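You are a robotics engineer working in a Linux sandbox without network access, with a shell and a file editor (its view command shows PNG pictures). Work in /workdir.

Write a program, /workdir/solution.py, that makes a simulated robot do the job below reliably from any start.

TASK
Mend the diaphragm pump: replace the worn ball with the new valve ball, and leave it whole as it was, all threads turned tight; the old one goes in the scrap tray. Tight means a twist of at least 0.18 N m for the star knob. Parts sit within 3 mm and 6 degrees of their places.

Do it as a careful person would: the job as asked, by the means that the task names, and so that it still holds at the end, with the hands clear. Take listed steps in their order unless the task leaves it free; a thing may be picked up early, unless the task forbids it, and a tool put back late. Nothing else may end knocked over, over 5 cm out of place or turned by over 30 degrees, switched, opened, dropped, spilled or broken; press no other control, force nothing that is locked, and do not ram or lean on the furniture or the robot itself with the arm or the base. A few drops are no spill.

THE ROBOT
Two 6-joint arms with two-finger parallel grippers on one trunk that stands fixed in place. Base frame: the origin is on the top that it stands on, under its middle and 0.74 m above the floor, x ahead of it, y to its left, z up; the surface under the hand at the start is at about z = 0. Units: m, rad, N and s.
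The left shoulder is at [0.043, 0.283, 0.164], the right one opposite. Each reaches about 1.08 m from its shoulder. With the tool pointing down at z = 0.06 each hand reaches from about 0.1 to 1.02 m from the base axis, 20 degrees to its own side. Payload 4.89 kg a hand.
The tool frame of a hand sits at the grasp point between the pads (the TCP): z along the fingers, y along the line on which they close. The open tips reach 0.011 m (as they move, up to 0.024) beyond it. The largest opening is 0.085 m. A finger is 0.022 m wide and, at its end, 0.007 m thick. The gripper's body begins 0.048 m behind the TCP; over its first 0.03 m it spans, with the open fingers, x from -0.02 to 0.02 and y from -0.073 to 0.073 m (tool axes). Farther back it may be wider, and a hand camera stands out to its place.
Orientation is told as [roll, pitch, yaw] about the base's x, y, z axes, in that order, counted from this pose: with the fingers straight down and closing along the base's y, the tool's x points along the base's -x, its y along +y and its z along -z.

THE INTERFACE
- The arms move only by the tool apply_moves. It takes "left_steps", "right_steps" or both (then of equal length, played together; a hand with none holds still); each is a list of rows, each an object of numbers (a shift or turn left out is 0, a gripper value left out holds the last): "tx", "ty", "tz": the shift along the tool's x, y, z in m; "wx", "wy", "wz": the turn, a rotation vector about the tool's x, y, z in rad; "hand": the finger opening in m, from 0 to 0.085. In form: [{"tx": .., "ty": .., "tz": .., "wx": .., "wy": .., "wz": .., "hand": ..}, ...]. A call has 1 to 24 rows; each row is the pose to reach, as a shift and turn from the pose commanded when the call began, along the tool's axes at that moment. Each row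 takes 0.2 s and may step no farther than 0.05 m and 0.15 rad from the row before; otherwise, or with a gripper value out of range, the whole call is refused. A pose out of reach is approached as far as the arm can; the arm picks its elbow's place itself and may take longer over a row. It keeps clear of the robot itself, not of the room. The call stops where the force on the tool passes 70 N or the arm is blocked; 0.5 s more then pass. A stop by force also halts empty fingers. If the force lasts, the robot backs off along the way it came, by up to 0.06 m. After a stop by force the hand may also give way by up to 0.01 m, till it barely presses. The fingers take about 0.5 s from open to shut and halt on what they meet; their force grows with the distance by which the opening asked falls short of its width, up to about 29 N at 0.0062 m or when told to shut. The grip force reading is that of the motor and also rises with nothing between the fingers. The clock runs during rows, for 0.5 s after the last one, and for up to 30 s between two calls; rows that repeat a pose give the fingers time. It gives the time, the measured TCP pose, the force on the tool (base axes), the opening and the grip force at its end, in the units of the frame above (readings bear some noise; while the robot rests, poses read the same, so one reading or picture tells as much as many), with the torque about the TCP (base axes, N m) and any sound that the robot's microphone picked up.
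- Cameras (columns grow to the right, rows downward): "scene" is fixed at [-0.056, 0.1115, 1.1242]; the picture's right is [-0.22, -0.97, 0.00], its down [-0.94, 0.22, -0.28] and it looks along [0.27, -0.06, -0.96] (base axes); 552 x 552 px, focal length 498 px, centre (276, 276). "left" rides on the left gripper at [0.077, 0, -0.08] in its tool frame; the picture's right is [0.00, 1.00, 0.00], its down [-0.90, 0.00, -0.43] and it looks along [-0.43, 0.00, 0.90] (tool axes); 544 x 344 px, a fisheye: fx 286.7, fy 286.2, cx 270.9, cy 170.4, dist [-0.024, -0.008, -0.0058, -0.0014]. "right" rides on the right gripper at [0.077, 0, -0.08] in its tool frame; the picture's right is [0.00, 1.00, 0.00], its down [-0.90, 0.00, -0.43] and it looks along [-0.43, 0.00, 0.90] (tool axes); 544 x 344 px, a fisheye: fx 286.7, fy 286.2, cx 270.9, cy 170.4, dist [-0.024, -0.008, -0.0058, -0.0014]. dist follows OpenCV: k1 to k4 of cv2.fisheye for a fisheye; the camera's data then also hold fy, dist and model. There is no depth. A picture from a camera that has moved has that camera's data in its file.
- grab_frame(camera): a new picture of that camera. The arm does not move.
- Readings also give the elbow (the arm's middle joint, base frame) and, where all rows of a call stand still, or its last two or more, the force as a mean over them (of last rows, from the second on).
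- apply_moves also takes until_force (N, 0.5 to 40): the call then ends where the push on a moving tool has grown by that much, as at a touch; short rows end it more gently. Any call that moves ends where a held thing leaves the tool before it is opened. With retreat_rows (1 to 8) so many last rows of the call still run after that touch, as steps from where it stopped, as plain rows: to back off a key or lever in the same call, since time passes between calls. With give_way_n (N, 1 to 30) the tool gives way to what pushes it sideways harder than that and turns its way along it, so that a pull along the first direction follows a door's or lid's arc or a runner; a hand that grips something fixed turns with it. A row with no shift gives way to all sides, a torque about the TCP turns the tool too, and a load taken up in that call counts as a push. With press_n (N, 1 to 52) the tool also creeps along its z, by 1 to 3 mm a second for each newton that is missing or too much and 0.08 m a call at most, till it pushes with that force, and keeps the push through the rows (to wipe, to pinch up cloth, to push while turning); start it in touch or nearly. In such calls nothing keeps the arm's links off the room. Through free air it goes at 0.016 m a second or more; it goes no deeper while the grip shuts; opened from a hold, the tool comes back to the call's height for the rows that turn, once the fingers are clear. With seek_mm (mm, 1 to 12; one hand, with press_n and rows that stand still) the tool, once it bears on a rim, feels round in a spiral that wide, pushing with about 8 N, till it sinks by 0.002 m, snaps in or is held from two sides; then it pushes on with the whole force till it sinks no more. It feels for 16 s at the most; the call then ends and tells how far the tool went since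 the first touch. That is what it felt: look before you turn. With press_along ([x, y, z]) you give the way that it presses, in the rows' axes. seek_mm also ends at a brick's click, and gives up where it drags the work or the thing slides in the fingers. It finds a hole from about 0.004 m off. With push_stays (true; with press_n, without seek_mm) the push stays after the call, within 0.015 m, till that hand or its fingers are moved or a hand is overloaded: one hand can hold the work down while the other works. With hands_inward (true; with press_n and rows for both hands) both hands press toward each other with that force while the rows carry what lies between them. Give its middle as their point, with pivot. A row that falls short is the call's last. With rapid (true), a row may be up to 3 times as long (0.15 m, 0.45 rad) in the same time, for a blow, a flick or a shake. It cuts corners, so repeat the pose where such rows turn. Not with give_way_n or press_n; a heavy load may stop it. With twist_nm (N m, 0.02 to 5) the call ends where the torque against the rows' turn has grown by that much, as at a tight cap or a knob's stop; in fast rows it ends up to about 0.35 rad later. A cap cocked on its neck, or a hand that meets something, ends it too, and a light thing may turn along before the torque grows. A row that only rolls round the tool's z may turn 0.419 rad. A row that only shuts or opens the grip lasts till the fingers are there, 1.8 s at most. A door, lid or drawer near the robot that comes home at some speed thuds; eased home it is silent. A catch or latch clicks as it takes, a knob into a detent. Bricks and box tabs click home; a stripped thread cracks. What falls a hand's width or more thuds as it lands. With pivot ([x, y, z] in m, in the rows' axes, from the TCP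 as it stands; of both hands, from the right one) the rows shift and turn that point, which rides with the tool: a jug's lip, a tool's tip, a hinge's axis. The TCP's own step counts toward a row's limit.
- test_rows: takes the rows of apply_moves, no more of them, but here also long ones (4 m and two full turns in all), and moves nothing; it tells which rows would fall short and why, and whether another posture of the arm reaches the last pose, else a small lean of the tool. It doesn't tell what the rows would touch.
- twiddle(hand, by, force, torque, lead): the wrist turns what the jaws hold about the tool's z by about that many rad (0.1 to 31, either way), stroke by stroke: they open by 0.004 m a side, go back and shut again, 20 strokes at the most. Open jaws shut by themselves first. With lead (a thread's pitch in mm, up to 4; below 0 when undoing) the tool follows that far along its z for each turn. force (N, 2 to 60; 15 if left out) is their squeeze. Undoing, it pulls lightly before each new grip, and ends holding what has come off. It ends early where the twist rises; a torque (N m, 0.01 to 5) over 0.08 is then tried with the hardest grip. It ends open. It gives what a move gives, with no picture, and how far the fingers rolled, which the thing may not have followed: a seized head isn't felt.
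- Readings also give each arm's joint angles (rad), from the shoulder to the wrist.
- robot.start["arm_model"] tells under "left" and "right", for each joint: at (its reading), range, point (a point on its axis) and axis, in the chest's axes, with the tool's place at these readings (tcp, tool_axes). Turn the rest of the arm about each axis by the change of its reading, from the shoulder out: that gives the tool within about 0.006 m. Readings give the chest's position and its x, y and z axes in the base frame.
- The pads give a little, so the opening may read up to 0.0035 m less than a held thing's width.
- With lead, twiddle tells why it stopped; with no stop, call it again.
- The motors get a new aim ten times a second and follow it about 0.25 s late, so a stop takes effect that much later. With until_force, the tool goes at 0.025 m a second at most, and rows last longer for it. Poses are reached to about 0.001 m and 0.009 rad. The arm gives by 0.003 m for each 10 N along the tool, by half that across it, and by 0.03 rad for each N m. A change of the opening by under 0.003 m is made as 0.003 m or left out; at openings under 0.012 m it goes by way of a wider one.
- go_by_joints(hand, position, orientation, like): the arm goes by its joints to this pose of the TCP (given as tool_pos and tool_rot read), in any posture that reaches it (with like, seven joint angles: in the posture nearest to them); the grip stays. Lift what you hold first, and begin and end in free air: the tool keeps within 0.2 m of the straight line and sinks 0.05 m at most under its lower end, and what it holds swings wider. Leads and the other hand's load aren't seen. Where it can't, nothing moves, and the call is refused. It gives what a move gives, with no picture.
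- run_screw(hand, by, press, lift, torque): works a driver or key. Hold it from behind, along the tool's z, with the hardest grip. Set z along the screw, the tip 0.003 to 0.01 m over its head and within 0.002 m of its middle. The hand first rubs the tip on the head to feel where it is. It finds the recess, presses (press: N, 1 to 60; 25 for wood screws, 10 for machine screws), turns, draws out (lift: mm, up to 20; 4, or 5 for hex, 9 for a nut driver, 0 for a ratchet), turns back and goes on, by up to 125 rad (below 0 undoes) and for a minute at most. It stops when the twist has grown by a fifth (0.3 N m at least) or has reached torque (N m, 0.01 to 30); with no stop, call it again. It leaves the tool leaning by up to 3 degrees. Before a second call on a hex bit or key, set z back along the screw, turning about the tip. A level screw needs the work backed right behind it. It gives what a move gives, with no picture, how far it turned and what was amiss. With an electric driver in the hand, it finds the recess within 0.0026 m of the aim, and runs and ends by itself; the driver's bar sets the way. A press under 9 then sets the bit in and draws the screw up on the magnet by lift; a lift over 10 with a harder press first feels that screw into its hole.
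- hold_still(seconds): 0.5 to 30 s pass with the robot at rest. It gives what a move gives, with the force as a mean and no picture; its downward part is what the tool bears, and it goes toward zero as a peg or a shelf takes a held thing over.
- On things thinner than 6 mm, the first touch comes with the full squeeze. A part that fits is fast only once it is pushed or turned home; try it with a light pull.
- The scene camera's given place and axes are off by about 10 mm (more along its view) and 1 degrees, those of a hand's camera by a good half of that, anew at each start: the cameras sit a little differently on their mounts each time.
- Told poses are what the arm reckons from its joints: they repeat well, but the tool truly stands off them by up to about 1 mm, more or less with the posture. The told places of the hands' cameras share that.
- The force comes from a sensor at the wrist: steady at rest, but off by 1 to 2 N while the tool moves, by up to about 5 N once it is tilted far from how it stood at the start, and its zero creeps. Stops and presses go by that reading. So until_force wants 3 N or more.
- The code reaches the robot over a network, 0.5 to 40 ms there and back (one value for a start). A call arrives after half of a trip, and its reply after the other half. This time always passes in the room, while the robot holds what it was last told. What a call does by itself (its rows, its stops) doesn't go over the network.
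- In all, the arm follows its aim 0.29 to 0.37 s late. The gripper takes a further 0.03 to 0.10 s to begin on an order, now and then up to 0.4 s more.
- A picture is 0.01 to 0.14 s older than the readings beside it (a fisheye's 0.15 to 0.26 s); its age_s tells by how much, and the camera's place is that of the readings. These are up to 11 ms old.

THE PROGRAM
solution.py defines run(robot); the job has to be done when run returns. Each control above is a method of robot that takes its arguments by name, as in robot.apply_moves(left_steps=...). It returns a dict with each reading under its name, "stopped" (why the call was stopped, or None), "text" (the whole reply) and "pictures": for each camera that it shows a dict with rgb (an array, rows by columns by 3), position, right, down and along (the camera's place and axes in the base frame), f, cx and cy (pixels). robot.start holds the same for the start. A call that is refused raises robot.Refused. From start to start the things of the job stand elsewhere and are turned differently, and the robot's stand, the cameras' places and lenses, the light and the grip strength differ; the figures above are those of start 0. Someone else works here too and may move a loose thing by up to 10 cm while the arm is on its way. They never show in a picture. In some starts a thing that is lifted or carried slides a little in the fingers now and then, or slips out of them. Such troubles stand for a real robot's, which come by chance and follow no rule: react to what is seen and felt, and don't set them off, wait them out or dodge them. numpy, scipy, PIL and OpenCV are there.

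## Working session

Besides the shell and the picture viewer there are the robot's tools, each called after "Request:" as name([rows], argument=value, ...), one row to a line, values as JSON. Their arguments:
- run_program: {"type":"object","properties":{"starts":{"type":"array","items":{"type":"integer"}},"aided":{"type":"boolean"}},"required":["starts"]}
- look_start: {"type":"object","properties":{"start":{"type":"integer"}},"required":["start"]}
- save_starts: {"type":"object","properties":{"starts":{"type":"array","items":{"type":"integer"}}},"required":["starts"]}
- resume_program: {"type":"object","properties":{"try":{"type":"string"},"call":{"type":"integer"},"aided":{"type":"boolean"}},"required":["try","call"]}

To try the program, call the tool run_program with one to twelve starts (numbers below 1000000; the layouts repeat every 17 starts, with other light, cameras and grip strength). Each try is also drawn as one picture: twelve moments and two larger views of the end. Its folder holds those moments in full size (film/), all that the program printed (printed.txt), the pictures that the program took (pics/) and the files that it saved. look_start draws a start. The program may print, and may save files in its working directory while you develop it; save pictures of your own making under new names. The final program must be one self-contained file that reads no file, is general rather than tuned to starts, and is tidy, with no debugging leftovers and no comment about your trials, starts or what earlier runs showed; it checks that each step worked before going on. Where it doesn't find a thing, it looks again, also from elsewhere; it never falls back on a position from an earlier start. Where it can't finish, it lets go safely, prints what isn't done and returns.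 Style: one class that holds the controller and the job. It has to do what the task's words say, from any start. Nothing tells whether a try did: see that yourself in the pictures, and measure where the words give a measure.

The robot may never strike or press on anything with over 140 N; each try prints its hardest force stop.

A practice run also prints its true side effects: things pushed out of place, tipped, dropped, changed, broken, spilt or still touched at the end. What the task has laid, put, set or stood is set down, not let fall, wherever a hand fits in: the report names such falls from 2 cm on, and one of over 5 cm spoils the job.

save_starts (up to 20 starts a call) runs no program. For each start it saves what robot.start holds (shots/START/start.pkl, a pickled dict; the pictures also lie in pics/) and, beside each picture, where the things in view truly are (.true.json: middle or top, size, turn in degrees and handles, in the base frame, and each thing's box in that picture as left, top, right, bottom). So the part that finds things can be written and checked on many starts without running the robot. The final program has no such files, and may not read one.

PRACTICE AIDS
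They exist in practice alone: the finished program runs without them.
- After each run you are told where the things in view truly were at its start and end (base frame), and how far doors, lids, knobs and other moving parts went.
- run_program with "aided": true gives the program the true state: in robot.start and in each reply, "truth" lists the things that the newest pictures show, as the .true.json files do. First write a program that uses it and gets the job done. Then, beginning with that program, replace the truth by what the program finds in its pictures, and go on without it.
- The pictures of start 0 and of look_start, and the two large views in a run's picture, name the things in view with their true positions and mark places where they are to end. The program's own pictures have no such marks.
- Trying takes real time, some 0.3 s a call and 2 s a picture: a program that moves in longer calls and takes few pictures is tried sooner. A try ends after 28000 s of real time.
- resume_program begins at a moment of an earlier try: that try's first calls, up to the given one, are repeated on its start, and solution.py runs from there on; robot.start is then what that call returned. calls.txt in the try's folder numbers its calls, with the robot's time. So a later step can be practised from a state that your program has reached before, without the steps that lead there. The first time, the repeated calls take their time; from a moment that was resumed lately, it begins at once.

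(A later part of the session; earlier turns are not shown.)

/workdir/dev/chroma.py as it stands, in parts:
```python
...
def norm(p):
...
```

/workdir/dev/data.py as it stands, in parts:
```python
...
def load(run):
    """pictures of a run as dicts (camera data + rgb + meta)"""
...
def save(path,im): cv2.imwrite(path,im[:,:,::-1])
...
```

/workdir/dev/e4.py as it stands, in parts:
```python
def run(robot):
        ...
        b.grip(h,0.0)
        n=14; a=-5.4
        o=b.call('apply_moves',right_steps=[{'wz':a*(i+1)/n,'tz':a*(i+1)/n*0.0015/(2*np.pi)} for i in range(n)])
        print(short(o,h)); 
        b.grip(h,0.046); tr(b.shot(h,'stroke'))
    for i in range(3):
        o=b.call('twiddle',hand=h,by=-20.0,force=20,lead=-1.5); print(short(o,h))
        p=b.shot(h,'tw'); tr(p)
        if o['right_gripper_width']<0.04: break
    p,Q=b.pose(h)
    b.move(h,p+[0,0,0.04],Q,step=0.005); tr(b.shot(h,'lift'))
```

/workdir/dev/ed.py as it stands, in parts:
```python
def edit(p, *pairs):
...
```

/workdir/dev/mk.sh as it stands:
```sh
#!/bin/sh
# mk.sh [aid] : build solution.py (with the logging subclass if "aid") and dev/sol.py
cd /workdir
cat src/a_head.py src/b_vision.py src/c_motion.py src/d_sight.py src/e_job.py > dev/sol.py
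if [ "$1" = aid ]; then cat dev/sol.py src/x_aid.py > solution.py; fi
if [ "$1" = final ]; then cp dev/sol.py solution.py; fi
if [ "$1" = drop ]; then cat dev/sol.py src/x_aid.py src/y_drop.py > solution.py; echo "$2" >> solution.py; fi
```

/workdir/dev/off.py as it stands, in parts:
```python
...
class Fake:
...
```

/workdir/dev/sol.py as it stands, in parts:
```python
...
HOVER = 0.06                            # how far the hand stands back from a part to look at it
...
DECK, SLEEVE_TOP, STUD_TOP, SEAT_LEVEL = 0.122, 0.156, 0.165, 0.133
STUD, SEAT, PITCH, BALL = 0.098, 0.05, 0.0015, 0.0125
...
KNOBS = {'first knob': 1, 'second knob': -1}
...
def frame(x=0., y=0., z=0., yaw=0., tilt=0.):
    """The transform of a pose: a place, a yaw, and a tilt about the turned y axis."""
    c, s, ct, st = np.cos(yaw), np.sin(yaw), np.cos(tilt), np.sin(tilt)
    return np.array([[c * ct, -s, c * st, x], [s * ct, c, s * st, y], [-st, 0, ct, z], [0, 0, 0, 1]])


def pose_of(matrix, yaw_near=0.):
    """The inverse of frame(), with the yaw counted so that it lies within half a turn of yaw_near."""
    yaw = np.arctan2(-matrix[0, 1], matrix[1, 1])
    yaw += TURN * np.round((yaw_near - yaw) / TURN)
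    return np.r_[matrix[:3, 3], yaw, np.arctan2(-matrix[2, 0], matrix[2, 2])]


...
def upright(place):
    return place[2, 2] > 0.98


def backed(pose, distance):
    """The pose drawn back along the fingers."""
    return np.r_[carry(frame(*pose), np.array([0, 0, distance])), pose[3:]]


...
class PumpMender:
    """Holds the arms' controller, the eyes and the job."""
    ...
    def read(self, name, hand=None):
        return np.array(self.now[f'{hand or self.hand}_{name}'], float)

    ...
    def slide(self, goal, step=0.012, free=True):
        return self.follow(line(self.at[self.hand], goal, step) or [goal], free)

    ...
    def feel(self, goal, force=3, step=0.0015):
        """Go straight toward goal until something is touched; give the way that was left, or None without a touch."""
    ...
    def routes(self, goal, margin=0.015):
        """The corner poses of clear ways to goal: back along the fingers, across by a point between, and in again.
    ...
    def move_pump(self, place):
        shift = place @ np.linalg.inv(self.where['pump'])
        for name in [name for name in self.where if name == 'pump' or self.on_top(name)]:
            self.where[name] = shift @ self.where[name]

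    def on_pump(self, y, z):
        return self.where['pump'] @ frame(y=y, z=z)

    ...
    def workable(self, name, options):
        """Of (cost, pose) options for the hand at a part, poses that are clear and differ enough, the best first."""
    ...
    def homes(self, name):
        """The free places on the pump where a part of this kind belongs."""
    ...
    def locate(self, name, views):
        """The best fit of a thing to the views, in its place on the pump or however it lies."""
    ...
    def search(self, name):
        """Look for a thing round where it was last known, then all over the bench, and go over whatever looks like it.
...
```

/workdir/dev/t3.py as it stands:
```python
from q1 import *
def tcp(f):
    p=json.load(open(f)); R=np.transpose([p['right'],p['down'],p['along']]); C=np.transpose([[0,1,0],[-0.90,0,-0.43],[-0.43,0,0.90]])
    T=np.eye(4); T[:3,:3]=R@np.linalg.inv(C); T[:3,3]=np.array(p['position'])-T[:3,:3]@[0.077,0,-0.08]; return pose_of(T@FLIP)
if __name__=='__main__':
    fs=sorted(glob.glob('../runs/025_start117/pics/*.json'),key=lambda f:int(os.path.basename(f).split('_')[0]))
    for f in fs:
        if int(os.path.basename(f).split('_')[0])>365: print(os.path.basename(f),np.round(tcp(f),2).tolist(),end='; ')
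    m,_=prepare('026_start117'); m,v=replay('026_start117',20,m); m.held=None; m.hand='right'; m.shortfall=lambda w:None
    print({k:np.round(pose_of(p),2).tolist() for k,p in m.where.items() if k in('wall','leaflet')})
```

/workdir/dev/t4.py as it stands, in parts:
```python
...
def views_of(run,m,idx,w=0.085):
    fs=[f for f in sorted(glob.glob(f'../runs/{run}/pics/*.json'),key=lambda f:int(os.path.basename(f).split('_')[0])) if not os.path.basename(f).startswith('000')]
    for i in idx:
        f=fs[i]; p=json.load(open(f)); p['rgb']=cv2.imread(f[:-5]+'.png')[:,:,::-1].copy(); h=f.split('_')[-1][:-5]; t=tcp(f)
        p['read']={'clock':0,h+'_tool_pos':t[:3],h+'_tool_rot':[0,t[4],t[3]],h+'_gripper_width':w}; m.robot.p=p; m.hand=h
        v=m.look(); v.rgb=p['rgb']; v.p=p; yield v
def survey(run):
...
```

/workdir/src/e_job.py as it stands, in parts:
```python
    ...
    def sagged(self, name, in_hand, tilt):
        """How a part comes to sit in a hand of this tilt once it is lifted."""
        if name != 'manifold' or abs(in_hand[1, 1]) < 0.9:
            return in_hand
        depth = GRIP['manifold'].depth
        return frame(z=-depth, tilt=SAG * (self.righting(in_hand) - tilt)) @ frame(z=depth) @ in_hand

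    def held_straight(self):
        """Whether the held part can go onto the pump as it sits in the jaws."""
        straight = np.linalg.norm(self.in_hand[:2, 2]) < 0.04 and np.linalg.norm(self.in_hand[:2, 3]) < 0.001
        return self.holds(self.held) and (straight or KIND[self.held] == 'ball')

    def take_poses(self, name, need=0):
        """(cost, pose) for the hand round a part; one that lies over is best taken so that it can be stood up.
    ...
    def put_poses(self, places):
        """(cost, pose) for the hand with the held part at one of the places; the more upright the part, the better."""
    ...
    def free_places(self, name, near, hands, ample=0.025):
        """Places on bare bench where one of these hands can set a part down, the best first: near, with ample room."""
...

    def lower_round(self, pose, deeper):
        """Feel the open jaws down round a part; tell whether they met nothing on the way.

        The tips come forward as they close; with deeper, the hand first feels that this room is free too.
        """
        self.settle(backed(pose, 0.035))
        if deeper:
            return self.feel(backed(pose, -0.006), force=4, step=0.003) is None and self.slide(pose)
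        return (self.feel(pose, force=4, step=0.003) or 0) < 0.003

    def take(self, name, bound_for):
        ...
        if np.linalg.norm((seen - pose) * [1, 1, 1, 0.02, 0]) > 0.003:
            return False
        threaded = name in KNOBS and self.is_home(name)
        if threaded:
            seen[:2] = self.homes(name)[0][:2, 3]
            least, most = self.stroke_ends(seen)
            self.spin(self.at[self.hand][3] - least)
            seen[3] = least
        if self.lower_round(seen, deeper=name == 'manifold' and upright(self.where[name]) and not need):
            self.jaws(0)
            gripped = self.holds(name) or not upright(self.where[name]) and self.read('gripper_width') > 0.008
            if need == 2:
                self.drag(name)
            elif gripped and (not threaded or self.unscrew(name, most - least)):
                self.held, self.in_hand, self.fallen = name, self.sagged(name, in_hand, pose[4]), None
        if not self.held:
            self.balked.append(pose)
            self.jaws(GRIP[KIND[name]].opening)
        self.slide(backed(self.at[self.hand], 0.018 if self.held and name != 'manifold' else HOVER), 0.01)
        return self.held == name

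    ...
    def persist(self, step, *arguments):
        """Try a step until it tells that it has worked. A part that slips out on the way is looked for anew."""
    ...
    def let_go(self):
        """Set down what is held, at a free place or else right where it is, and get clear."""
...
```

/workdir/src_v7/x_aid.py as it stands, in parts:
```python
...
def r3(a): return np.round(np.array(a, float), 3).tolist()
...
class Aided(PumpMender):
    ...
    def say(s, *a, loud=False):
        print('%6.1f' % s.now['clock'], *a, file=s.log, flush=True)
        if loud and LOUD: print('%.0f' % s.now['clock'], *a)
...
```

View /workdir/runs/037_start236/film.png

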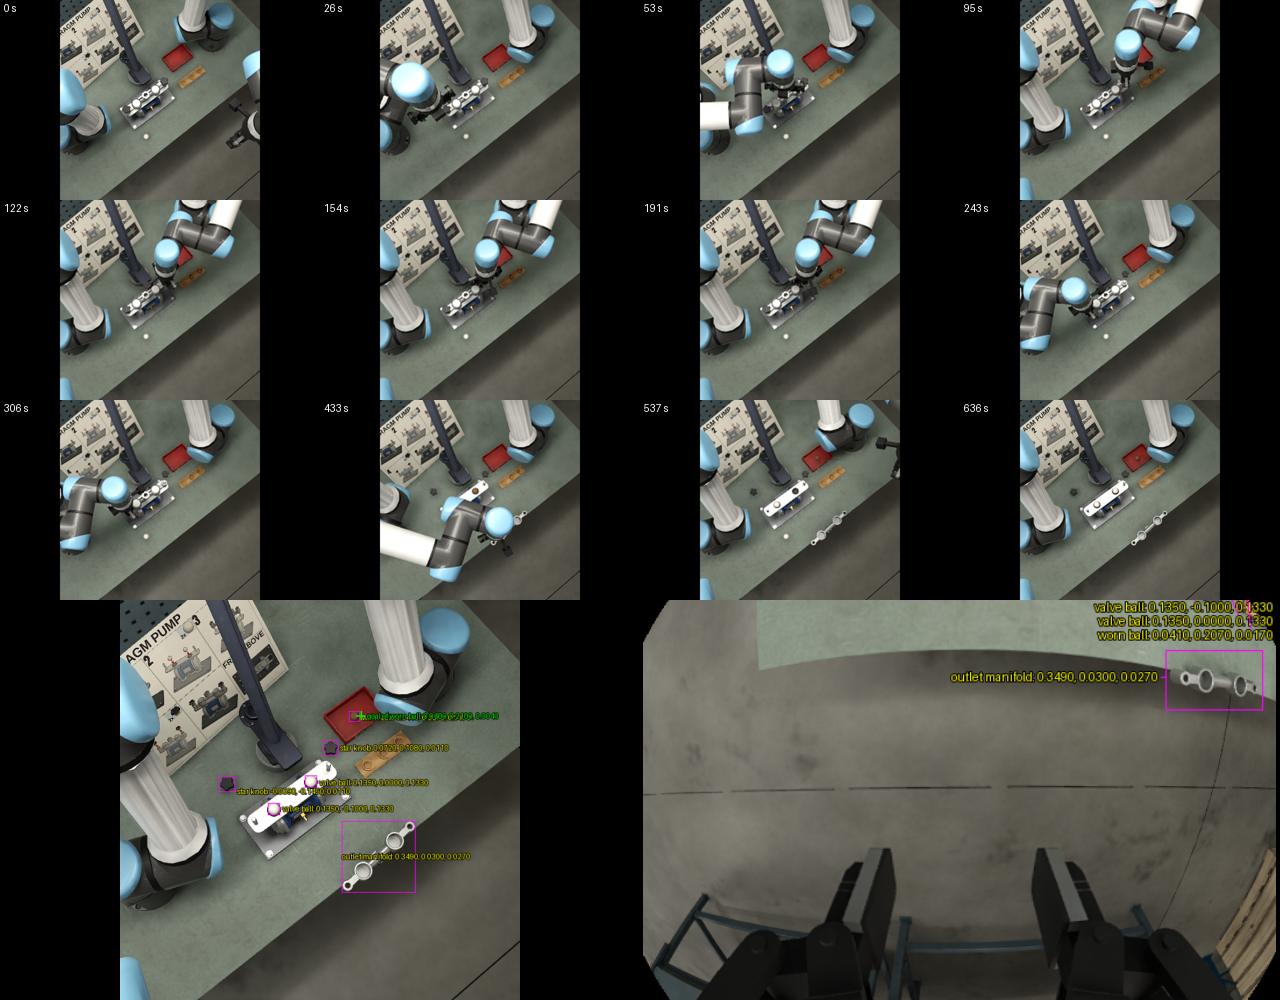

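```bash
cd /workdir; tail -125 runs/037_start236/calls.txt | awk '{printf "%s:%s:%s ", $1,$2,substr($4,1,5)}'; echo; ls runs/037_start236/pics | grep png | tail -64 | tr '\n' ' '
```

```text
253:412.3:apply 254:412.4:test_ 255:416.3:apply 256:417.3:hold_ 257:417.3:grab_ 258:417.4:test_ 259:421.6:apply 260:422.6:hold_ 261:422.6:grab_ 262:422.7:test_ 263:427.0:apply 264:428.0:hold_ 265:428.0:grab_ 266:433.1:test_ 267:437.8:apply 268:440.8:apply 269:441.1:test_ 270:445.2:apply 271:446.2:hold_ 272:446.2:grab_ 273:446.3:test_ 274:450.6:apply 275:451.6:hold_ 276:451.6:grab_ 277:451.7:test_ 278:456.0:apply 279:457.0:hold_ 280:457.0:grab_ 281:463.6:test_ 282:468.3:apply 283:471.2:apply 284:471.4:test_ 285:475.6:apply 286:476.7:hold_ 287:476.7:grab_ 288:476.8:test_ 289:481.1:apply 290:482.1:hold_ 291:482.1:grab_ 292:482.2:test_ 293:486.5:apply 294:487.5:hold_ 295:487.5:grab_ 296:487.9:test_ 297:492.5:apply 298:496.0:apply 299:496.9:apply 300:498.5:test_ 301:503.2:apply 302:504.1:apply 303:505.1:hold_ 304:505.1:grab_ 305:506.4:apply 306:509.5:apply 307:510.6:apply 308:511.6:apply 309:512.3:test_ 310:517.0:apply 311:519.1:apply 312:520.1:hold_ 313:520.1:grab_ 314:521.4:apply 315:522.3:apply 316:523.1:apply 317:527.7:apply 318:528.7:apply 319:530.4:apply 320:531.4:hold_ 321:531.4:grab_ 322:531.8:test_ 323:536.6:apply 324:538.3:apply 325:539.3:apply 326:540.4:test_ 327:545.1:apply 328:546.0:apply 329:547.0:hold_ 330:547.0:grab_ 331:548.3:apply 332:551.4:apply 333:552.4:apply 334:553.5:apply 335:553.9:test_ 336:558.5:apply 337:560.2:apply 338:561.1:apply 339:565.3:apply 340:566.4:apply 341:568.1:apply 342:569.1:hold_ 343:569.1:grab_ 344:569.1:test_ 345:571.2:apply 346:572.2:hold_ 347:572.2:grab_ 348:572.3:test_ 349:576.6:apply 350:577.6:hold_ 351:577.6:grab_ 352:577.7:test_ 353:582.0:apply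 354:583.0:hold_ 355:583.0:grab_ 356:584.2:apply 357:584.4:test_ 358:589.1:apply 359:592.6:apply 360:593.6:apply 361:593.8:test_ 362:594.4:test_ 363:599.0:apply 364:600.5:apply 365:601.5:hold_ 366:601.5:grab_ 367:602.9:apply 368:606.0:apply 369:607.1:apply 370:608.9:apply 371:623.0:apply 372:627.2:apply 373:628.3:apply 374:630.0:apply 375:630.3:test_ 376:634.9:apply 377:636.4:apply 
000_left.png 000_right.png 000_scene.png 007_left.png 011_left.png 016_left.png 025_right.png 029_right.png 034_right.png 039_right.png 044_right.png 049_right.png 058_left.png 063_left.png 068_left.png 075_left.png 167_left.png 176_right.png 258_right.png 265_right.png 280_left.png 284_left.png 288_left.png 296_right.png 300_right.png 304_right.png 312_left.png 316_left.png 321_left.png 328_right.png 333_right.png 337_right.png 346_left.png 356_left.png 364_left.png 374_right.png 388_right.png 392_right.png 396_right.png 400_right.png 412_right.png 
```

```bash
cd /workdir; cp solution.py dev/final_037.py; dev/mk.sh aid; python3 - <<'EOF'
from PIL import Image
import glob
names = "258_right 265_right 280_left 284_left 288_left 296_right 300_right 304_right 312_left 316_left 321_left 388_right 392_right 396_right 400_right 412_right".split()
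W,H=408,258
sheet=Image.new('RGB',(W*4,H*4))
from PIL import ImageDraw
for i,n in enumerate(names):
    im=Image.open(f'runs/037_start236/pics/{n}.png').convert('RGB').resize((W,H)); ImageDraw.Draw(im).text((4,4),n,fill=(255,255,0)); sheet.paste(im,(W*(i%4),H*(i//4)))
sheet.save('/tmp/sheet236.png')
EOF
```

```text
(no output)
```

Request:
run_program(starts=[236], aided=true)

```text
start 236: the program ran to its end; ended at 994 s after 547 calls; force stops 0; side effects: dp manifold on the floor; picture: runs/038_start236/film.png
truly, at the start (base frame, m): valve ball middle [0.257, -0.148, 0.013], turned -97.0 degrees; outlet manifold middle [0.135, -0.05, 0.149], turned 90.0 degrees; star knob middle [0.135, -0.147, 0.167], turned 90.0 degrees; star knob middle [0.135, 0.049, 0.167], turned 90.0 degrees; scrap tray top [0.04, 0.21, 0.004], turned 90.0 degrees
truly, at the end (base frame, m): valve ball middle [0.135, -0.1, 0.133], turned 90.0 degrees; valve ball middle [0.257, -0.148, 0.013], turned -97.0 degrees; star knob middle [-0.009, -0.145, 0.011], turned -112.0 degrees; star knob middle [0.072, 0.107, 0.011], turned 72.0 degrees; worn ball middle [0.135, 0.0, 0.133], turned 90.0 degrees; scrap tray top [0.04, 0.21, 0.004], turned 90.0 degrees
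368 STOP stopped in row 9 (right hand): the held thing left the tool; the commanded pose is now the measured one [0.232, 0.022, 0.238, 1.576, -0.0]
the manifold slipped out
368 SEARCH manifold [0.232, 0.022, 0.0] []
Gave up: the manifold is nowhere to be seen. Not done: take off the manifold; tell the worn ball from the sound one; put the worn ball in the scrap tray; put the new ball in its seat; put the manifold back; screw the first knob tight; screw the second knob tight; look into the scrap tray; leave the worn ball in the scrap tray
END 994 cpu 191
```

View /tmp/sheet236.png

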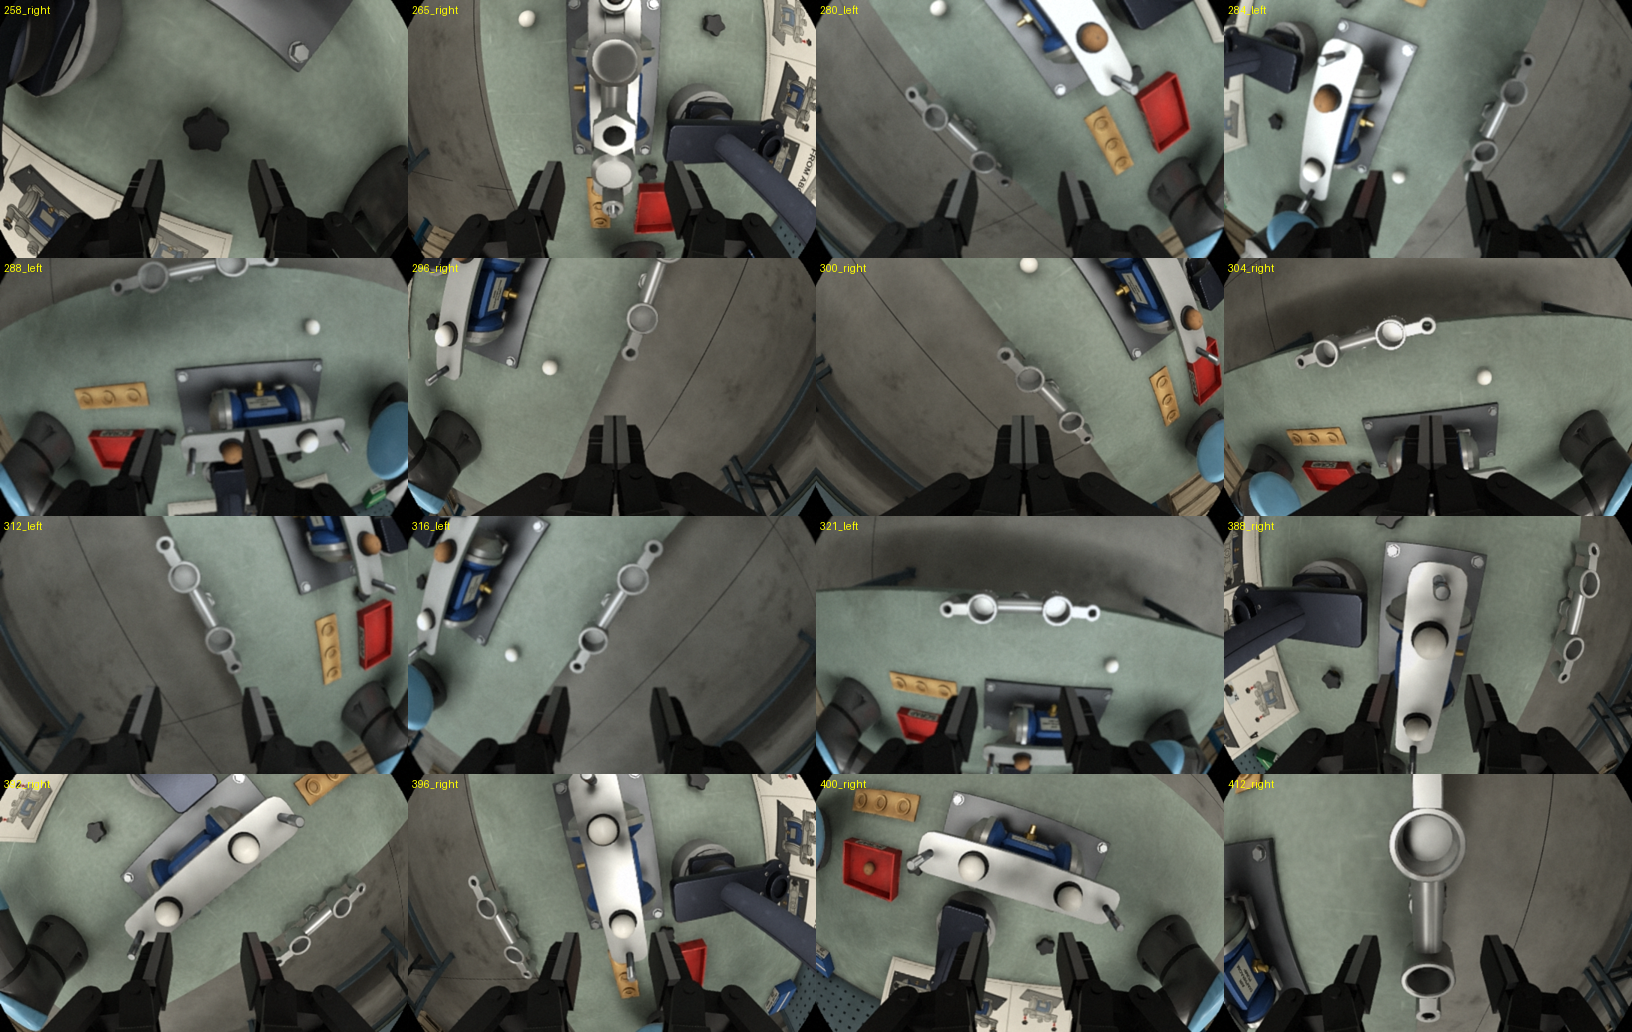

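```bash
cd /workdir; cat dev/t4.py; cat dev/off.py; cat dev/q1.py; cat runs/037_start236/pics/412_right.json; grep -E "HOVER|FOUND|SURV" runs/038_start236/log.txt | cut -c1-170 | head -30
```

```text
"""replays the survey of an unaided run"""
import sys,importlib,os
from t3 import *
def views_of(run,m,idx,w=0.085):
    fs=[f for f in sorted(glob.glob(f'../runs/{run}/pics/*.json'),key=lambda f:int(os.path.basename(f).split('_')[0])) if not os.path.basename(f).startswith('000')]
    for i in idx:
        f=fs[i]; p=json.load(open(f)); p['rgb']=cv2.imread(f[:-5]+'.png')[:,:,::-1].copy(); h=f.split('_')[-1][:-5]; t=tcp(f)
        p['read']={'clock':0,h+'_tool_pos':t[:3],h+'_tool_rot':[0,t[4],t[3]],h+'_gripper_width':w}; m.robot.p=p; m.hand=h
        v=m.look(); v.rgb=p['rgb']; v.p=p; yield v
def survey(run):
    m=PumpMender(Fake(int(re.search(r'start(\d+)',run).group(1)))); res={}
    def find(name,V,key=None):
        f=m.locate(name,V); ok=f.quality>=GOOD_FIT[KIND[name]]
        if ok: m.where[name],m.mount=f.place,f.mount
        res[key or name]=(round(float(f.quality),2),None if f.place is None else np.round(pose_of(f.place)[[0,1,3]],3).tolist())
    V=list(views_of(run,m,range(6))); m.map_bench(V); find('pump',V)
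    m.where['manifold']=m.on_pump(0,DECK); find('leaflet',V,'leaf1')
    for hand,idx in ('right',range(6,9)),('left',range(9,12)):
        V+=list(views_of(run,m,idx))
        f=m.fit([v for v in V if v.hand==hand],'pump',m.where['pump'],FLAT,(14,10,6,3,2,2)); m.mount=f.mount; m.hand=hand; m.move_pump(f.place); m.pump_for[hand]=f.place; res['p'+hand[0]]=round(float(f.quality),2)
    m.map_bench(V); m.place_wall()
    for name in ('leaflet','rest',*KNOBS,'tray','new ball'): find(name,V)
    return m,V,res
if __name__=='__main__':
    for run in sys.argv[1:]: print(run,survey(run)[2])
"""offline harness: the real class, fed with recorded pictures"""
import sys,pickle,time,re,glob,json,numpy as np,cv2
sys.path.insert(0,'/workdir/dev')
from sol import *
from data import load,mosaic,save
np.set_printoptions(suppress=True,linewidth=200,precision=4)
class Fake:
    class Refused(Exception): pass
    def __init__(s,n): s.start=pickle.load(open(f'/workdir/shots/{n%17}/start.pkl','rb'))
    def hold_still(s,seconds): return dict(s.p['read'],stopped=None,text='')
    def grab_frame(s,camera): return {'pictures':{camera:s.p}}
def rig(run):
    n=int(re.search(r'start(\d+)',run).group(1)); r=Fake(n); m=PumpMender(r); m.S=load('/workdir/runs/'+run); m.n=n
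    for p in m.S: p['tag']={'s':'survey','c':'pump'}[p['tag'][0]] if re.fullmatch('[sc]\\d',p['tag']) else p['tag']
    return m
def view(m,i):
    p=m.S[i]; m.robot.p=p; m.hand=p['cam']; m.held=p.get('held'); m.in_hand=p.get('in_hand',np.eye(4))
    v=m.look(); v.rgb=p["rgb"]; v.whole=v; v=m.past_leaflet(v); v.p=p; v.rgb=p['rgb']; v.i=i; m.held=None
    return v
TRUE = {'knob': ('star knob',), 'manifold': ('outlet manifold',), 'ball': ('valve ball', 'worn ball'),
        'tray': ('scrap tray',), 'rest': ('ball rest',), 'leaflet': ('leaflet',),'pump':('outlet manifold',)}
def true_place(t, kind):
    if 'top' in t: return frame(t['top'][0], t['top'][1], 0, np.radians(t['yaw'] + 90))
    c = np.array(t['centre']); yaw = np.radians(t['yaw'])
    if kind == 'ball': return frame(*c)
    if kind == 'knob': return frame(*c, yaw) @ frame(-0.0012, 0, -0.011)
    return frame(c[0], c[1], 0 if kind=='pump' else c[2] - t['size'][2] / 2, yaw + np.pi / 2)
def err(name,place,views):
    kind=KIND[name]; ts=[t for v in views for t in (v.p['truth'] or []) if t['name'] in TRUE[kind] and (t['name']=='worn ball')==(name=='worn ball')]
    if not ts: return 'no truth'
    t=min(ts,key=lambda t:apart(true_place(t,kind),place)); T=true_place(t,kind)
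    per={'knob':72,'ball':1e-9}.get(kind,180)
    dy=(np.degrees(pose_of(place)[3]-pose_of(T)[3])+per/2)%per-per/2
    return 'd(mm) %s dyaw %.1f tilt %.0f/%s'%(np.round((place-T)[:3,3]*1000,1),dy,np.degrees(np.arccos(np.clip(place[2,2],-1,1))),t.get('tilt'))
def overlay(m,v,names=None,scale=2):
    im=cv2.resize(v.rgb,None,fx=scale,fy=scale,interpolation=cv2.INTER_CUBIC)
    for name,place in (names or m.where).items():
        for b in SHAPE[KIND[name]]:
            q=carry(m.to_camera(v)@place,b)
            if q[:,2].max()<0.01: continue
            u=lens(v,rim(q)[0]); cv2.polylines(im,[(((u+0.5)*scale-0.5)*8).astype(np.int32)],True,(255,255,0),1,cv2.LINE_AA,3)
    return im
def surveyed(run,npump=3):
    m=rig(run); V=[view(m,i) for i,p in enumerate(m.S) if p['tag']=='survey']
    m.map_bench(V); m.find('pump',V); m.where['manifold']=m.on_pump(0,DECK)
    for hand in 'right','left':
        V+=[view(m,i) for i,p in enumerate(m.S) if p['tag']=='pump' and p['cam']==hand][:npump]
        f=m.fit([v for v in V if v.hand==hand],'pump',m.where['pump'],FLAT,(14,10,6,3,2,2)); m.mount=f.mount; m.hand=hand; m.move_pump(f.place); m.pump_for[hand]=f.place
    m.map_bench(V)
    return m,V
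def closeup(m,v,name,place,half=60,scale=4,reach=2):
    """crops of picture, solid map and colour map with the outline's points"""
    c=lens(v,carry(m.to_camera(v),place[:3,3][None]+[0,0,0.005]))[0].round().astype(int)
    pts,out,miss,st,so,co,_=edges(v,[carry(m.to_camera(v)@place,b) for b in SHAPE[KIND[name]]],COLOUR[name],reach)
    ims=[]
    for k,a in enumerate((v.rgb,v.maps['solid'],v.maps[COLOUR[name]])):
        if a.ndim==2: a=np.where(np.isnan(a)[...,None],[0,0,90],np.nan_to_num(a)[...,None]*255).astype(np.uint8)
        else: a=(255*(a/255.)**0.7).astype(np.uint8)
        a=cv2.warpAffine(a,np.array([[scale,0,(half-c[0])*scale+(scale-1)/2],[0,scale,(half-c[1])*scale+(scale-1)/2]],float),(2*half*scale,)*2,flags=cv2.INTER_CUBIC)
        if k<2:
          for u,s,mi in zip(lens(v,pts),st,miss):
            cv2.circle(a,tuple(((u-c+half)*scale+(scale-1)/2).round().astype(int).tolist()),2,(255,0,0) if s==0 else (255,255,0) if abs(mi)>1.5 else (0,255,0) if s>0.45 else (0,200,255),-1)
        ims.append(a)
    return ims
def truth_place(p,name,near=None):
    kind=KIND[name]; ts=[t for t in p['truth'] if t['name'] in TRUE[kind] and (t['name']=='worn ball')==(name=='worn ball')]
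    near=p['where'][name] if near is None else near
    return min((true_place(t,kind) for t in ts),key=lambda P:apart(P,near))
def replay(run,i,m=None):
    """the mender as it stood at look i of a run of the new program, and that view"""
    if m is None:
        m=rig(run)
        for h in SIDE: view(m,[k for k,p in enumerate(m.S) if p['cam']==h][0])
    p=m.S[i]; m.where={k:v.copy() for k,v in p['where'].items()}; m.mount=dict(p['mount'])
    return m,view(m,i)
def zoom(m,v,centre,half,blocks,size=400,gamma=0.6):
    eye=np.linalg.inv(m.to_camera(v)); d=centre-eye[:3,3]; dist=np.linalg.norm(d); z=d/dist; x=np.cross(z,[0,0,1.]); x/=np.linalg.norm(x); y=np.cross(z,x)
    g=np.linspace(-half,half,size); X,Y=np.meshgrid(g,g); pts=centre+X[...,None]*x+Y[...,None]*y
    im=cv2.remap(v.rgb,lens(v,carry(np.linalg.inv(eye),pts)),None,cv2.INTER_CUBIC); im=(255*(im/255.)**gamma).astype(np.uint8)
    for p in blocks:
        q=(p-eye[:3,3])@np.array([x,y,z]).T; u=(q[:,:2]/q[:,2:]*dist/half+1)*(size-1)/2
        cv2.polylines(im,[(cv2.convexHull(u.astype(np.float32))*8).astype(np.int32)],True,(0,255,255),1,cv2.LINE_AA,3)
    return im
def between(run,a,b):
    m,_=replay(run,0); V=[]
    for i,p in enumerate(m.S):
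        if a<p['clock']<b: m,v=replay(run,i,m); V.append(v)
    return m,V
"""replays every look_round of a search through locate()"""
from off import *
import os
def prepare(run):
    m,_=replay(run,0); V=[]
    n=next(i for i,p in enumerate(m.S) if i>5 and not p['tag'].startswith(('keep_room/survey','survey/survey','survey/look_round','keep_room')) ) if 0 else 12
    for i in range(n): m,v=replay(run,i,m); V.append(v)
    m.mount=dict(m.S[n]['mount']) if m.S[n]['where'] else m.mount; m.map_bench(V); m.place_wall(); return m,V
def groups(m):
    g=[]
    for i,p in enumerate(m.S):
        ok=i>=12 and 'look_round' in p['tag'] and 'find_balls/look_round' not in p['tag']
        if g and (not ok or len(g)==3 or p['cam']!=m.S[g[-1]]['cam']): yield g; g=[]
        if ok: g.append(i)
    if g: yield g
def centre(kind,place):
    pts=carry(place,np.concatenate(SHAPE[kind])); return (pts.min(0)+pts.max(0))/2
def case(m,run,g):
    V=[replay(run,i,m)[1] for i in g]; name=V[0].p['tag'].split(' ',1)[1]; kind=KIND[name]; m.where.pop(name,None)
    ts={tuple(t['centre']):t for v in V for t in v.p['truth'] if 'centre' in t and t['name'] in TRUE[kind] and (t['name']=='worn ball')==(name=='worn ball')}
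    ts=[t for t in ts.values() if all(np.linalg.norm(centre(kind,p)-t['centre'])>0.02 for n,p in m.where.items() if KIND[n]==kind and 'room' not in n) and t['centre'][2]>-0.1]
    return V,name,kind,ts
if __name__=='__main__':
  for run in sys.argv[2:]:
    m,_=prepare(run); out=open(f'../v/q1_{run}.txt','w'); last=None; rep=0
    for g in groups(m):
        if len(g)<2: continue
        V,name,kind,ts=case(m,run,g)
        if sys.argv[1] not in ('all',kind): continue
        mid=np.mean([v.eye[:2,3] for v in V],axis=0)
        key=tuple(np.round(mid/0.03)); 
        if key==last: continue
        last=key
        t0=time.time(); f=m.locate(name,V); dt=time.time()-t0
        t=min(ts,key=lambda t:np.linalg.norm(t['centre'][:2]-mid),default=None)
        if f.place is not None and ts: t=min(ts,key=lambda u:np.linalg.norm(u['centre']-centre(kind,f.place))>0.015 and 1+(u is not t))
        e=np.linalg.norm(t['centre']-centre(kind,f.place))*1000 if t and f.place is not None else 999
        tilt=np.degrees(np.arccos(np.clip(f.place[2,2],-1,1))) if f.place is not None else -1
        print(run,g[0],kind,'HIT' if e<15 else 'miss' if t else 'none','q %.2f'%f.quality,'err %.0f'%e,'tilt %.0f/%s'%(tilt,t and t.get('tilt')),'dist %.2f'%(np.linalg.norm(t['centre'][:2]-mid) if t else 9),
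              'true',t and np.round(t['centre'],3).tolist(),'got',None if f.place is None else np.round(f.place[:3,3],3).tolist(),'%.1fs'%dt,file=out,flush=True)
{"position": [0.3418, 0.1049, 0.1733], "right": [0.996, 0.0895, 0.0035], "down": [0.0793, -0.8992, 0.4304], "along": [0.0416, -0.4284, -0.9027], "f": 286.7, "cx": 270.9, "cy": 170.4, "fy": 286.2, "dist": [-0.024, -0.008, -0.0058, -0.0014], "model": "fisheye", "age_s": 0.151}  34.5 FOUND pump [0.135, -0.049, 0.0] err [0.4, 1.0, 0.0] yaw -0.2 tilt 0/0 [(0.91, 1.0)]
  34.5 FOUND leaflet [-0.233, -0.062, 0.0] NO TRUTH [(0.65, 1.0)]
  76.3 FOUND leaflet [-0.234, -0.064, 0.0] err [-1.6, -0.3, -0.5] yaw -0.9 tilt 0/0 [(0.55, 1.0)]
  76.3 FOUND rest [0.16, 0.205, 0.0] err [0.3, -0.2, 0.0] yaw -0.1 tilt 0/0 [(0.93, 1.0)]
  76.3 FOUND first knob [0.135, 0.048, 0.155] err [0.2, -0.0, -1.3] yaw 0.2 tilt 0/0 [(0.76, 1.0)]
  76.3 FOUND second knob [0.136, -0.148, 0.154] err [0.8, 0.7, -1.6] yaw -0.2 tilt 0/0 [(0.84, 1.0)]
  76.3 FOUND tray [0.04, 0.207, 0.0] err [0.2, -3.3, 0.0] yaw 0.3 tilt 0/None [(0.89, 1.0)]
  76.3 FOUND new ball [0.258, -0.147, 0.013] err [0.6, 0.5, -0.4] yaw 0.0 tilt 0/0 [(1.0, 1.0)]
  76.3 SURVEYED True {'right': [0.1347, -0.0495, 0.0], 'left': [0.1359, -0.0501, 0.0]}
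  92.3 HOVER first knob left held None [0.135, 0.048, 0.184, -2.195, 0.0]
 205.8 HOVER first knob left held first knob [0.072, 0.108, 0.029, -1.256, -0.0]
 228.9 HOVER second knob right held None [0.135, -0.147, 0.183, -1.569, 0.0]
 338.1 HOVER second knob right held second knob [-0.009, -0.144, 0.029, 3.77, -0.0]
 355.1 HOVER manifold right held None [0.135, -0.049, 0.178, 1.576, 0.0]
```

```bash
cd /workdir/dev; cat > u1.py <<'EOF'
from t4 import *
run='037_start236'
m,V,res=survey(run); print(res)
fs=[f for f in sorted(glob.glob(f'../runs/{run}/pics/*.json'),key=lambda f:int(os.path.basename(f).split('_')[0])) if not os.path.basename(f).startswith('000')]
idx={os.path.basename(f)[:3]:i for i,f in enumerate(fs)}
m.where['first knob']=frame(0.072,0.108); m.where['second knob']=frame(-0.009,-0.145); m.where['manifold']=frame(0.23,0.02)
for keys in (('280','284','288'),('296','300','304'),('312','316','321')):
    W=list(views_of(run,m,[idx[k] for k in keys],0.047 if keys[0]!='296' else 0.0)); f=m.locate('manifold',W); print(keys,f.quality,None if f.place is None else np.round(f.place,3)[:3].tolist())
m.where['manifold']=f.place
m.hand='right'; m.move_pump(m.pump_for['right'])
m.where['worn ball']=frame(0.041,0.207,0.017); m.where['new ball']=m.on_pump(SEAT,SEAT_LEVEL); m.where['sound ball']=m.on_pump(-SEAT,SEAT_LEVEL)
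pickle.dump({k:getattr(m,k) for k in ('where','mount','bench','bare','pump_for','bench_tone')},open('/workdir/dev/state236.pkl','wb'))
print(tcp(fs[idx['412']]))
EOF
python3 u1.py
```

```text
{'pump': (0.9, [0.135, -0.049, -0.003]), 'leaf1': (0.66, [-0.233, -0.061, -3.019]), 'pr': 0.9, 'pl': 0.85, 'leaflet': (0.6, [-0.233, -0.065, -3.014]), 'rest': (0.94, [0.161, 0.205, -0.002]), 'first knob': (1.0, [0.135, 0.048, 0.315]), 'second knob': (1.0, [0.136, -0.147, 0.33]), 'tray': (0.89, [0.041, 0.207, 0.01]), 'new ball': (1.0, [0.257, -0.148, 0.0])}
('280', '284', '288') 0.23725693661069114 [[0.641, -0.067, 0.764, -0.13], [0.043, 0.998, 0.052, 0.601], [-0.766, 0.0, 0.643, 0.016]]
('296', '300', '304') 0.3628913785998111 [[-0.996, -0.089, -0.0, 0.347], [-0.089, 0.996, -0.001, 0.03], [0.0, -0.001, -1.0, 0.054]]
('312', '316', '321') 0.6115332403961493 [[-0.996, -0.089, 0.0, 0.348], [-0.089, 0.996, 0.0, 0.029], [-0.0, 0.0, -1.0, 0.054]]
[ 0.349   0.0281  0.093  -1.4812  0.0008]
```

```bash
cd /workdir/dev; cat > u2.py <<'EOF'
from off import *
m=PumpMender(Fake(236)); vars(m).update(pickle.load(open('state236.pkl','rb')))
m.hand='right'; m.now=dict(m.now); m.now['right_gripper_width']=0.056
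name='manifold'
for need in range(3):
    o=list(m.take_poses(name,need)); w=list(itertools.islice(m.workable(name,o),4)); print(need,len(o),np.round(w,3).tolist())
    if need==1: pose=w[0]
pose=np.array([0.349,0.0281,0.033,-1.4812,0])
m.in_hand=m.sagged(name,np.linalg.inv(frame(*pose))@m.where[name],0); m.held=name; print(np.round(m.in_hand,3))
m.at['right']=backed(pose,HOVER); m.aim['right']=frame(*m.at['right'])
for w in 0.03,0.02:
  m.now['right_gripper_width']=w
  P=m.free_places(name,m.homes(name)[0],['right'],0.08); print(len(P),[np.round(pose_of(p),3).tolist() for p in P[:5]])
  o=list(m.put_poses(P)); print(len(o)); W=list(itertools.islice(m.workable(name,o),60)); print(len(W),np.round(W[:3],3).tolist())
  if o: print(np.round(sorted(o,key=lambda o:o[0])[0][1],4))
  for p in W[:3]: print(len(list(itertools.islice(m.routes(backed(p,HOVER)),3))))
EOF
python3 u2.py
```

```text
0 42 []
1 126 [[0.348, 0.029, 0.033, -1.482, 0.0], [0.348, 0.029, 0.033, 1.66, 0.0], [0.348, 0.031, 0.033, -1.482, -0.175], [0.348, 0.027, 0.033, -1.482, 0.175]]
2 504 [[0.353, -0.021, 0.049, -1.482, 0.0], [0.344, 0.079, 0.049, -1.482, 0.0], [0.357, -0.069, 0.049, -1.482, 0.0], [0.34, 0.126, 0.049, -1.482, 0.0]]
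[[-0.001 -1.     0.    -0.001]
 [-1.     0.001  0.    -0.001]
 [-0.     0.    -1.     0.021]
 [ 0.     0.     0.     1.   ]]
25 [[0.27, 0.018, 0.0, 0.003, 0.0], [0.27, 0.054, 0.0, 0.003, 0.0], [0.243, -0.018, 0.0, 0.003, 0.0], [0.297, -0.018, 0.0, 0.003, 0.0], [0.306, -0.054, 0.0, 0.003, 0.0]]
150
60 [[0.271, 0.015, 0.034, -1.567, -0.087], [0.271, 0.019, 0.034, -1.567, 0.087], [0.271, 0.051, 0.034, -1.567, -0.087]]
[ 0.2706  0.0154  0.0345 -1.5671 -0.0873]
3
3
3
25 [[0.27, 0.018, 0.0, 0.003, 0.0], [0.27, 0.054, 0.0, 0.003, 0.0], [0.243, -0.018, 0.0, 0.003, 0.0], [0.297, -0.018, 0.0, 0.003, 0.0], [0.306, -0.054, 0.0, 0.003, 0.0]]
150
60 [[0.271, 0.015, 0.034, -1.567, -0.087], [0.271, 0.019, 0.034, -1.567, 0.087], [0.271, 0.051, 0.034, -1.567, -0.087]]
[ 0.2706  0.0154  0.0345 -1.5671 -0.0873]
3
3
3
```

```bash
cd /workdir/dev; cat >> u2.py <<'EOF'
print('exact hold')
m.held=None; m.now['right_gripper_width']=0.056
pose=next(m.workable(name,list(m.take_poses(name,1))))
m.in_hand=m.sagged(name,np.linalg.inv(frame(*pose))@m.where[name],0); m.held=name; m.now['right_gripper_width']=0.03
print(m.held_straight(), len(list(m.put_poses(m.free_places(name,m.homes(name)[0],['right'])))))
EOF
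python3 u2.py | tail -2; cd ..; for f in runs/0{1,2,3}*_start*/log.txt; do awk -v f=$f '/slipped|held thing left|DROP/{s=1} /FOUND after [0-9]+ manifold/ && s{for(i=1;i<=NF;i++) if($i=="tilt") print $(i+1), f; s=0}' $f; done | awk '{split($1,a,"/"); b=int(a[2]/15+0.5)*15; c[b]++; if(a[1]>160||a[2]>160) print} END{for(k in c) print "tilt",k,c[k]}' | sort -k2 -n | head -40; cat src/y_drop.py
```

```text
exact hold
True 0
180/180 runs/028_start150/log.txt
tilt 0 65
tilt 15 2
tilt 30 1
tilt 60 1
tilt 75 2
tilt 90 50
tilt 105 1
tilt 180 1


# ---- development only: lets parts fall on purpose, to practise getting them back
MISS = None; WHOLE = False
class Drops(Aided):
    left = {}; countdown = None; since = None; carrying = False
    def __init__(s, robot):
        super().__init__(robot); s.rng = np.random.default_rng(int(abs(robot.start['pictures']['scene']['rgb'].sum()))); s.drops = []; s.missed = {}; s.miss = np.zeros(5)
    def venture(s, poses):
        if s.held and s.left.get(s.held, 0) > 0 and s.held_straight() and s.countdown is None and (not WHOLE or s.rng.random() < 0.6):
            zs = np.array([p[2] for p in poses]); ok = np.nonzero(zs > LEAST_Z)[0]
            if len(ok) and (zs.max() > 0.15 or s.rng.random() < 0.3):
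                k = int(s.rng.choice(ok)); poses = poses[:k + 2]; s.countdown = k; s.left[s.held] -= 1
        return super().venture(poses)
    def send(s, rows, **k):
        if not s.held: s.countdown = None
        if s.countdown is not None:
            if s.countdown < len(rows):
                rows[s.countdown]['hand'] = 0.056; s.countdown = None; name = s.held
                if KIND[name] == 'knob':
                    for r in rows[-2:]: r['wy'] += 0.06
                st = super().send(rows, **k); at = s.measured(s.hand) @ s.in_hand
                s.call('hold_still', seconds=3); super().send([{'hand': 0.}]); s.dropped = (name, at); s.since = s.now['clock']
                return st or 'dropped'
            s.countdown -= len(rows)
        return super().send(rows, **k)
    def spy(s, name):
        s.robot.grab_frame(camera='scene'); s.meta.append(dict(tag='scene', cam='scene', clock=s.now['clock'], truth=s.truth, where={}, mount=s.mount))
        ts = [t for t in s.truth if t['name'] in TRUE[KIND[name]] and (t['name'] == 'worn ball') == (name == 'worn ball')]
        others = [p for n, p in s.where.items() if n != name and KIND[n] == KIND[name] and (n == 'worn ball') == (name == 'worn ball')]
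        return [t for t in ts if all(np.linalg.norm(p[:3, 3] - t['centre']) > 0.03 for p in others)]
    def search(s, name):
        d, s.dropped = getattr(s, 'dropped', None), None
        if d:
            ts = s.spy(name); t = ts[0] if ts else None
            s.say('DROP', name, 'from', r3(d[1][:3, 3]), 'to', t and (r3(t['centre']), t.get('tilt'), 'way %.3f' % np.linalg.norm(d[1][:2, 3] - t['centre'][:2])), loud=True)
            if t and t['centre'][2] < -0.1: s.where.pop(name, None); raise RuntimeError('on the floor')
        super().search(name)
    def look(s):
        if not WHOLE and s.since and s.now['clock'] - s.since > 500: s.since = None; raise RuntimeError('practice time is up')
        return super().look()
    def put_poses(s, places):
        if MISS and places and places[0][2, 3] > 0.1 and s.held not in s.missed:
            a = s.rng.uniform(0, TURN); r = s.rng.uniform(*MISS); s.missed[s.held] = s.miss = np.array([r * np.cos(a), r * np.sin(a), 0, s.rng.normal(0, 0.012) * (s.held == 'manifold'), 0])
            s.say('DONE miss', s.held, r3(s.miss))
        for c, p in super().put_poses(places): yield c, p + s.miss * (places[0][2, 3] > 0.1)
    def take(s, *a):
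        s.miss = np.zeros(5); return super().take(*a)
    def attempt(s, step, *a):
        try: s.since = None; return s.persist(step, *a)
        except RuntimeError as e:
            s.say('FAILED', step.__name__, a, e, loud=True); s.since = None
            if s.held: s.let_go()
    def mend(s):
        if WHOLE: s.left = dict(LEFT); return super().mend()
        s.persist(s.keep_room); s.left = dict(LEFT)
        if 'first knob' in LEFT:
            s.where.pop('room for the manifold'); s.left = dict.fromkeys(KNOBS, 1)
            for n in [n for n in KNOBS if s.attempt(s.take_off, n)]:
                s.left[n] = LEFT[n] - 1; s.say('DONE', n, n in s.where and s.attempt(s.screw_on, n), loud=True)
        else:
            for step in [*[(s.take_off, n) for n in (*KNOBS, 'manifold')], (s.review, 'pump', ('worn ball', 'sound ball')), (s.scrap,), (s.fill_seats,), (s.close_pump,)]:
                try: s.say('DONE', step[0].__name__, s.attempt(*step), loud=step[0].__name__ in ('close_pump', 'scrap', 'fill_seats'))
                except KeyError as e: s.say('LOST', e, loud=True)
        s.let_go()
def run(robot):
    m = Drops(robot); t = time.process_time()
    try: m.mend()
    except Exception: print(traceback.format_exc()[-900:])
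    print('END %.0f' % m.now['clock'], 'cpu', round(time.process_time() - t))
```

```bash
cd /workdir; cat > /tmp/e.py <<'EOF'
from ed import edit
edit('src/e_job.py',
('''        straight = np.linalg.norm(self.in_hand[:2, 2]) < 0.04 and np.linalg.norm(self.in_hand[:2, 3]) < 0.001
''', '''        straight = self.in_hand[2, 2] > np.cos(0.04) and np.linalg.norm(self.in_hand[:2, 3]) < 0.001
'''),
('''    def lower_round(self, pose, deeper):
''', '''    def tip_over(self, name):
        """Stroke a part that stands on its head between the open jaws up and toward the pump, and see how it lies."""
        start, side = self.at[self.hand], self.aim[self.hand][:3, 1]
        side = side * np.sign(side @ (self.where['pump'][:3, 3] - start[:3]))
        for across, up in (0.016, 0.006), (0.036, 0.02):
            if self.feel(start + np.r_[across * side + [0, 0, up], 0, 0], force=5, step=0.003) is not None:
                break
        self.slide(backed(self.at[self.hand], HOVER))
        self.search(name)

    def lower_round(self, pose, deeper):
'''),
('''and upright(self.where[name]) and not need):
''', '''and upright(self.where[name]) and not need):
            if name == 'manifold' and need == 1 and self.where[name][2, 2] < -0.9:
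                self.balked.append(pose)
                self.tip_over(name)
                return False
'''))
EOF
cd dev; PYTHONPATH=.:$PYTHONPATH python3 /tmp/e.py; cd ..; dev/mk.sh aid; python3 - <<'EOF'
import base64, zlib
blob = base64.b64encode(zlib.compress(open('/workdir/dev/state236.pkl','rb').read())).decode()
open('/workdir/dev/res236.py','w').write('''

import base64, zlib
STATE = %r
class Res(Aided):
    def __init__(s, robot):
        robot.start.setdefault('arm_model', ARM); super().__init__(robot); vars(s).update(pickle.loads(zlib.decompress(base64.b64decode(STATE))))
    def tip_over(s, name):
        s.say('TIP', r3(s.at[s.hand]), loud=True); super().tip_over(name)
    def mend(s):
        s.hand = 'right'
        for step in [(s.close_pump,), *[(s.screw_on, n) for n in KNOBS]]: s.say('DONE', s.persist(*step), loud=True)
        s.let_go()
ARM = %r
def run(robot):
    m = Res(robot)
    try: m.mend()
    except Exception: print(traceback.format_exc()[-900:])
''' % (blob, __import__('pickle').load(open('/workdir/shots/15/start.pkl','rb'))['arm_model']))
EOF
cat dev/res236.py >> solution.py; python3 -m py_compile solution.py && echo ok; awk 'length>120' dev/sol.py | wc -l
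```

```text
ok
0
```

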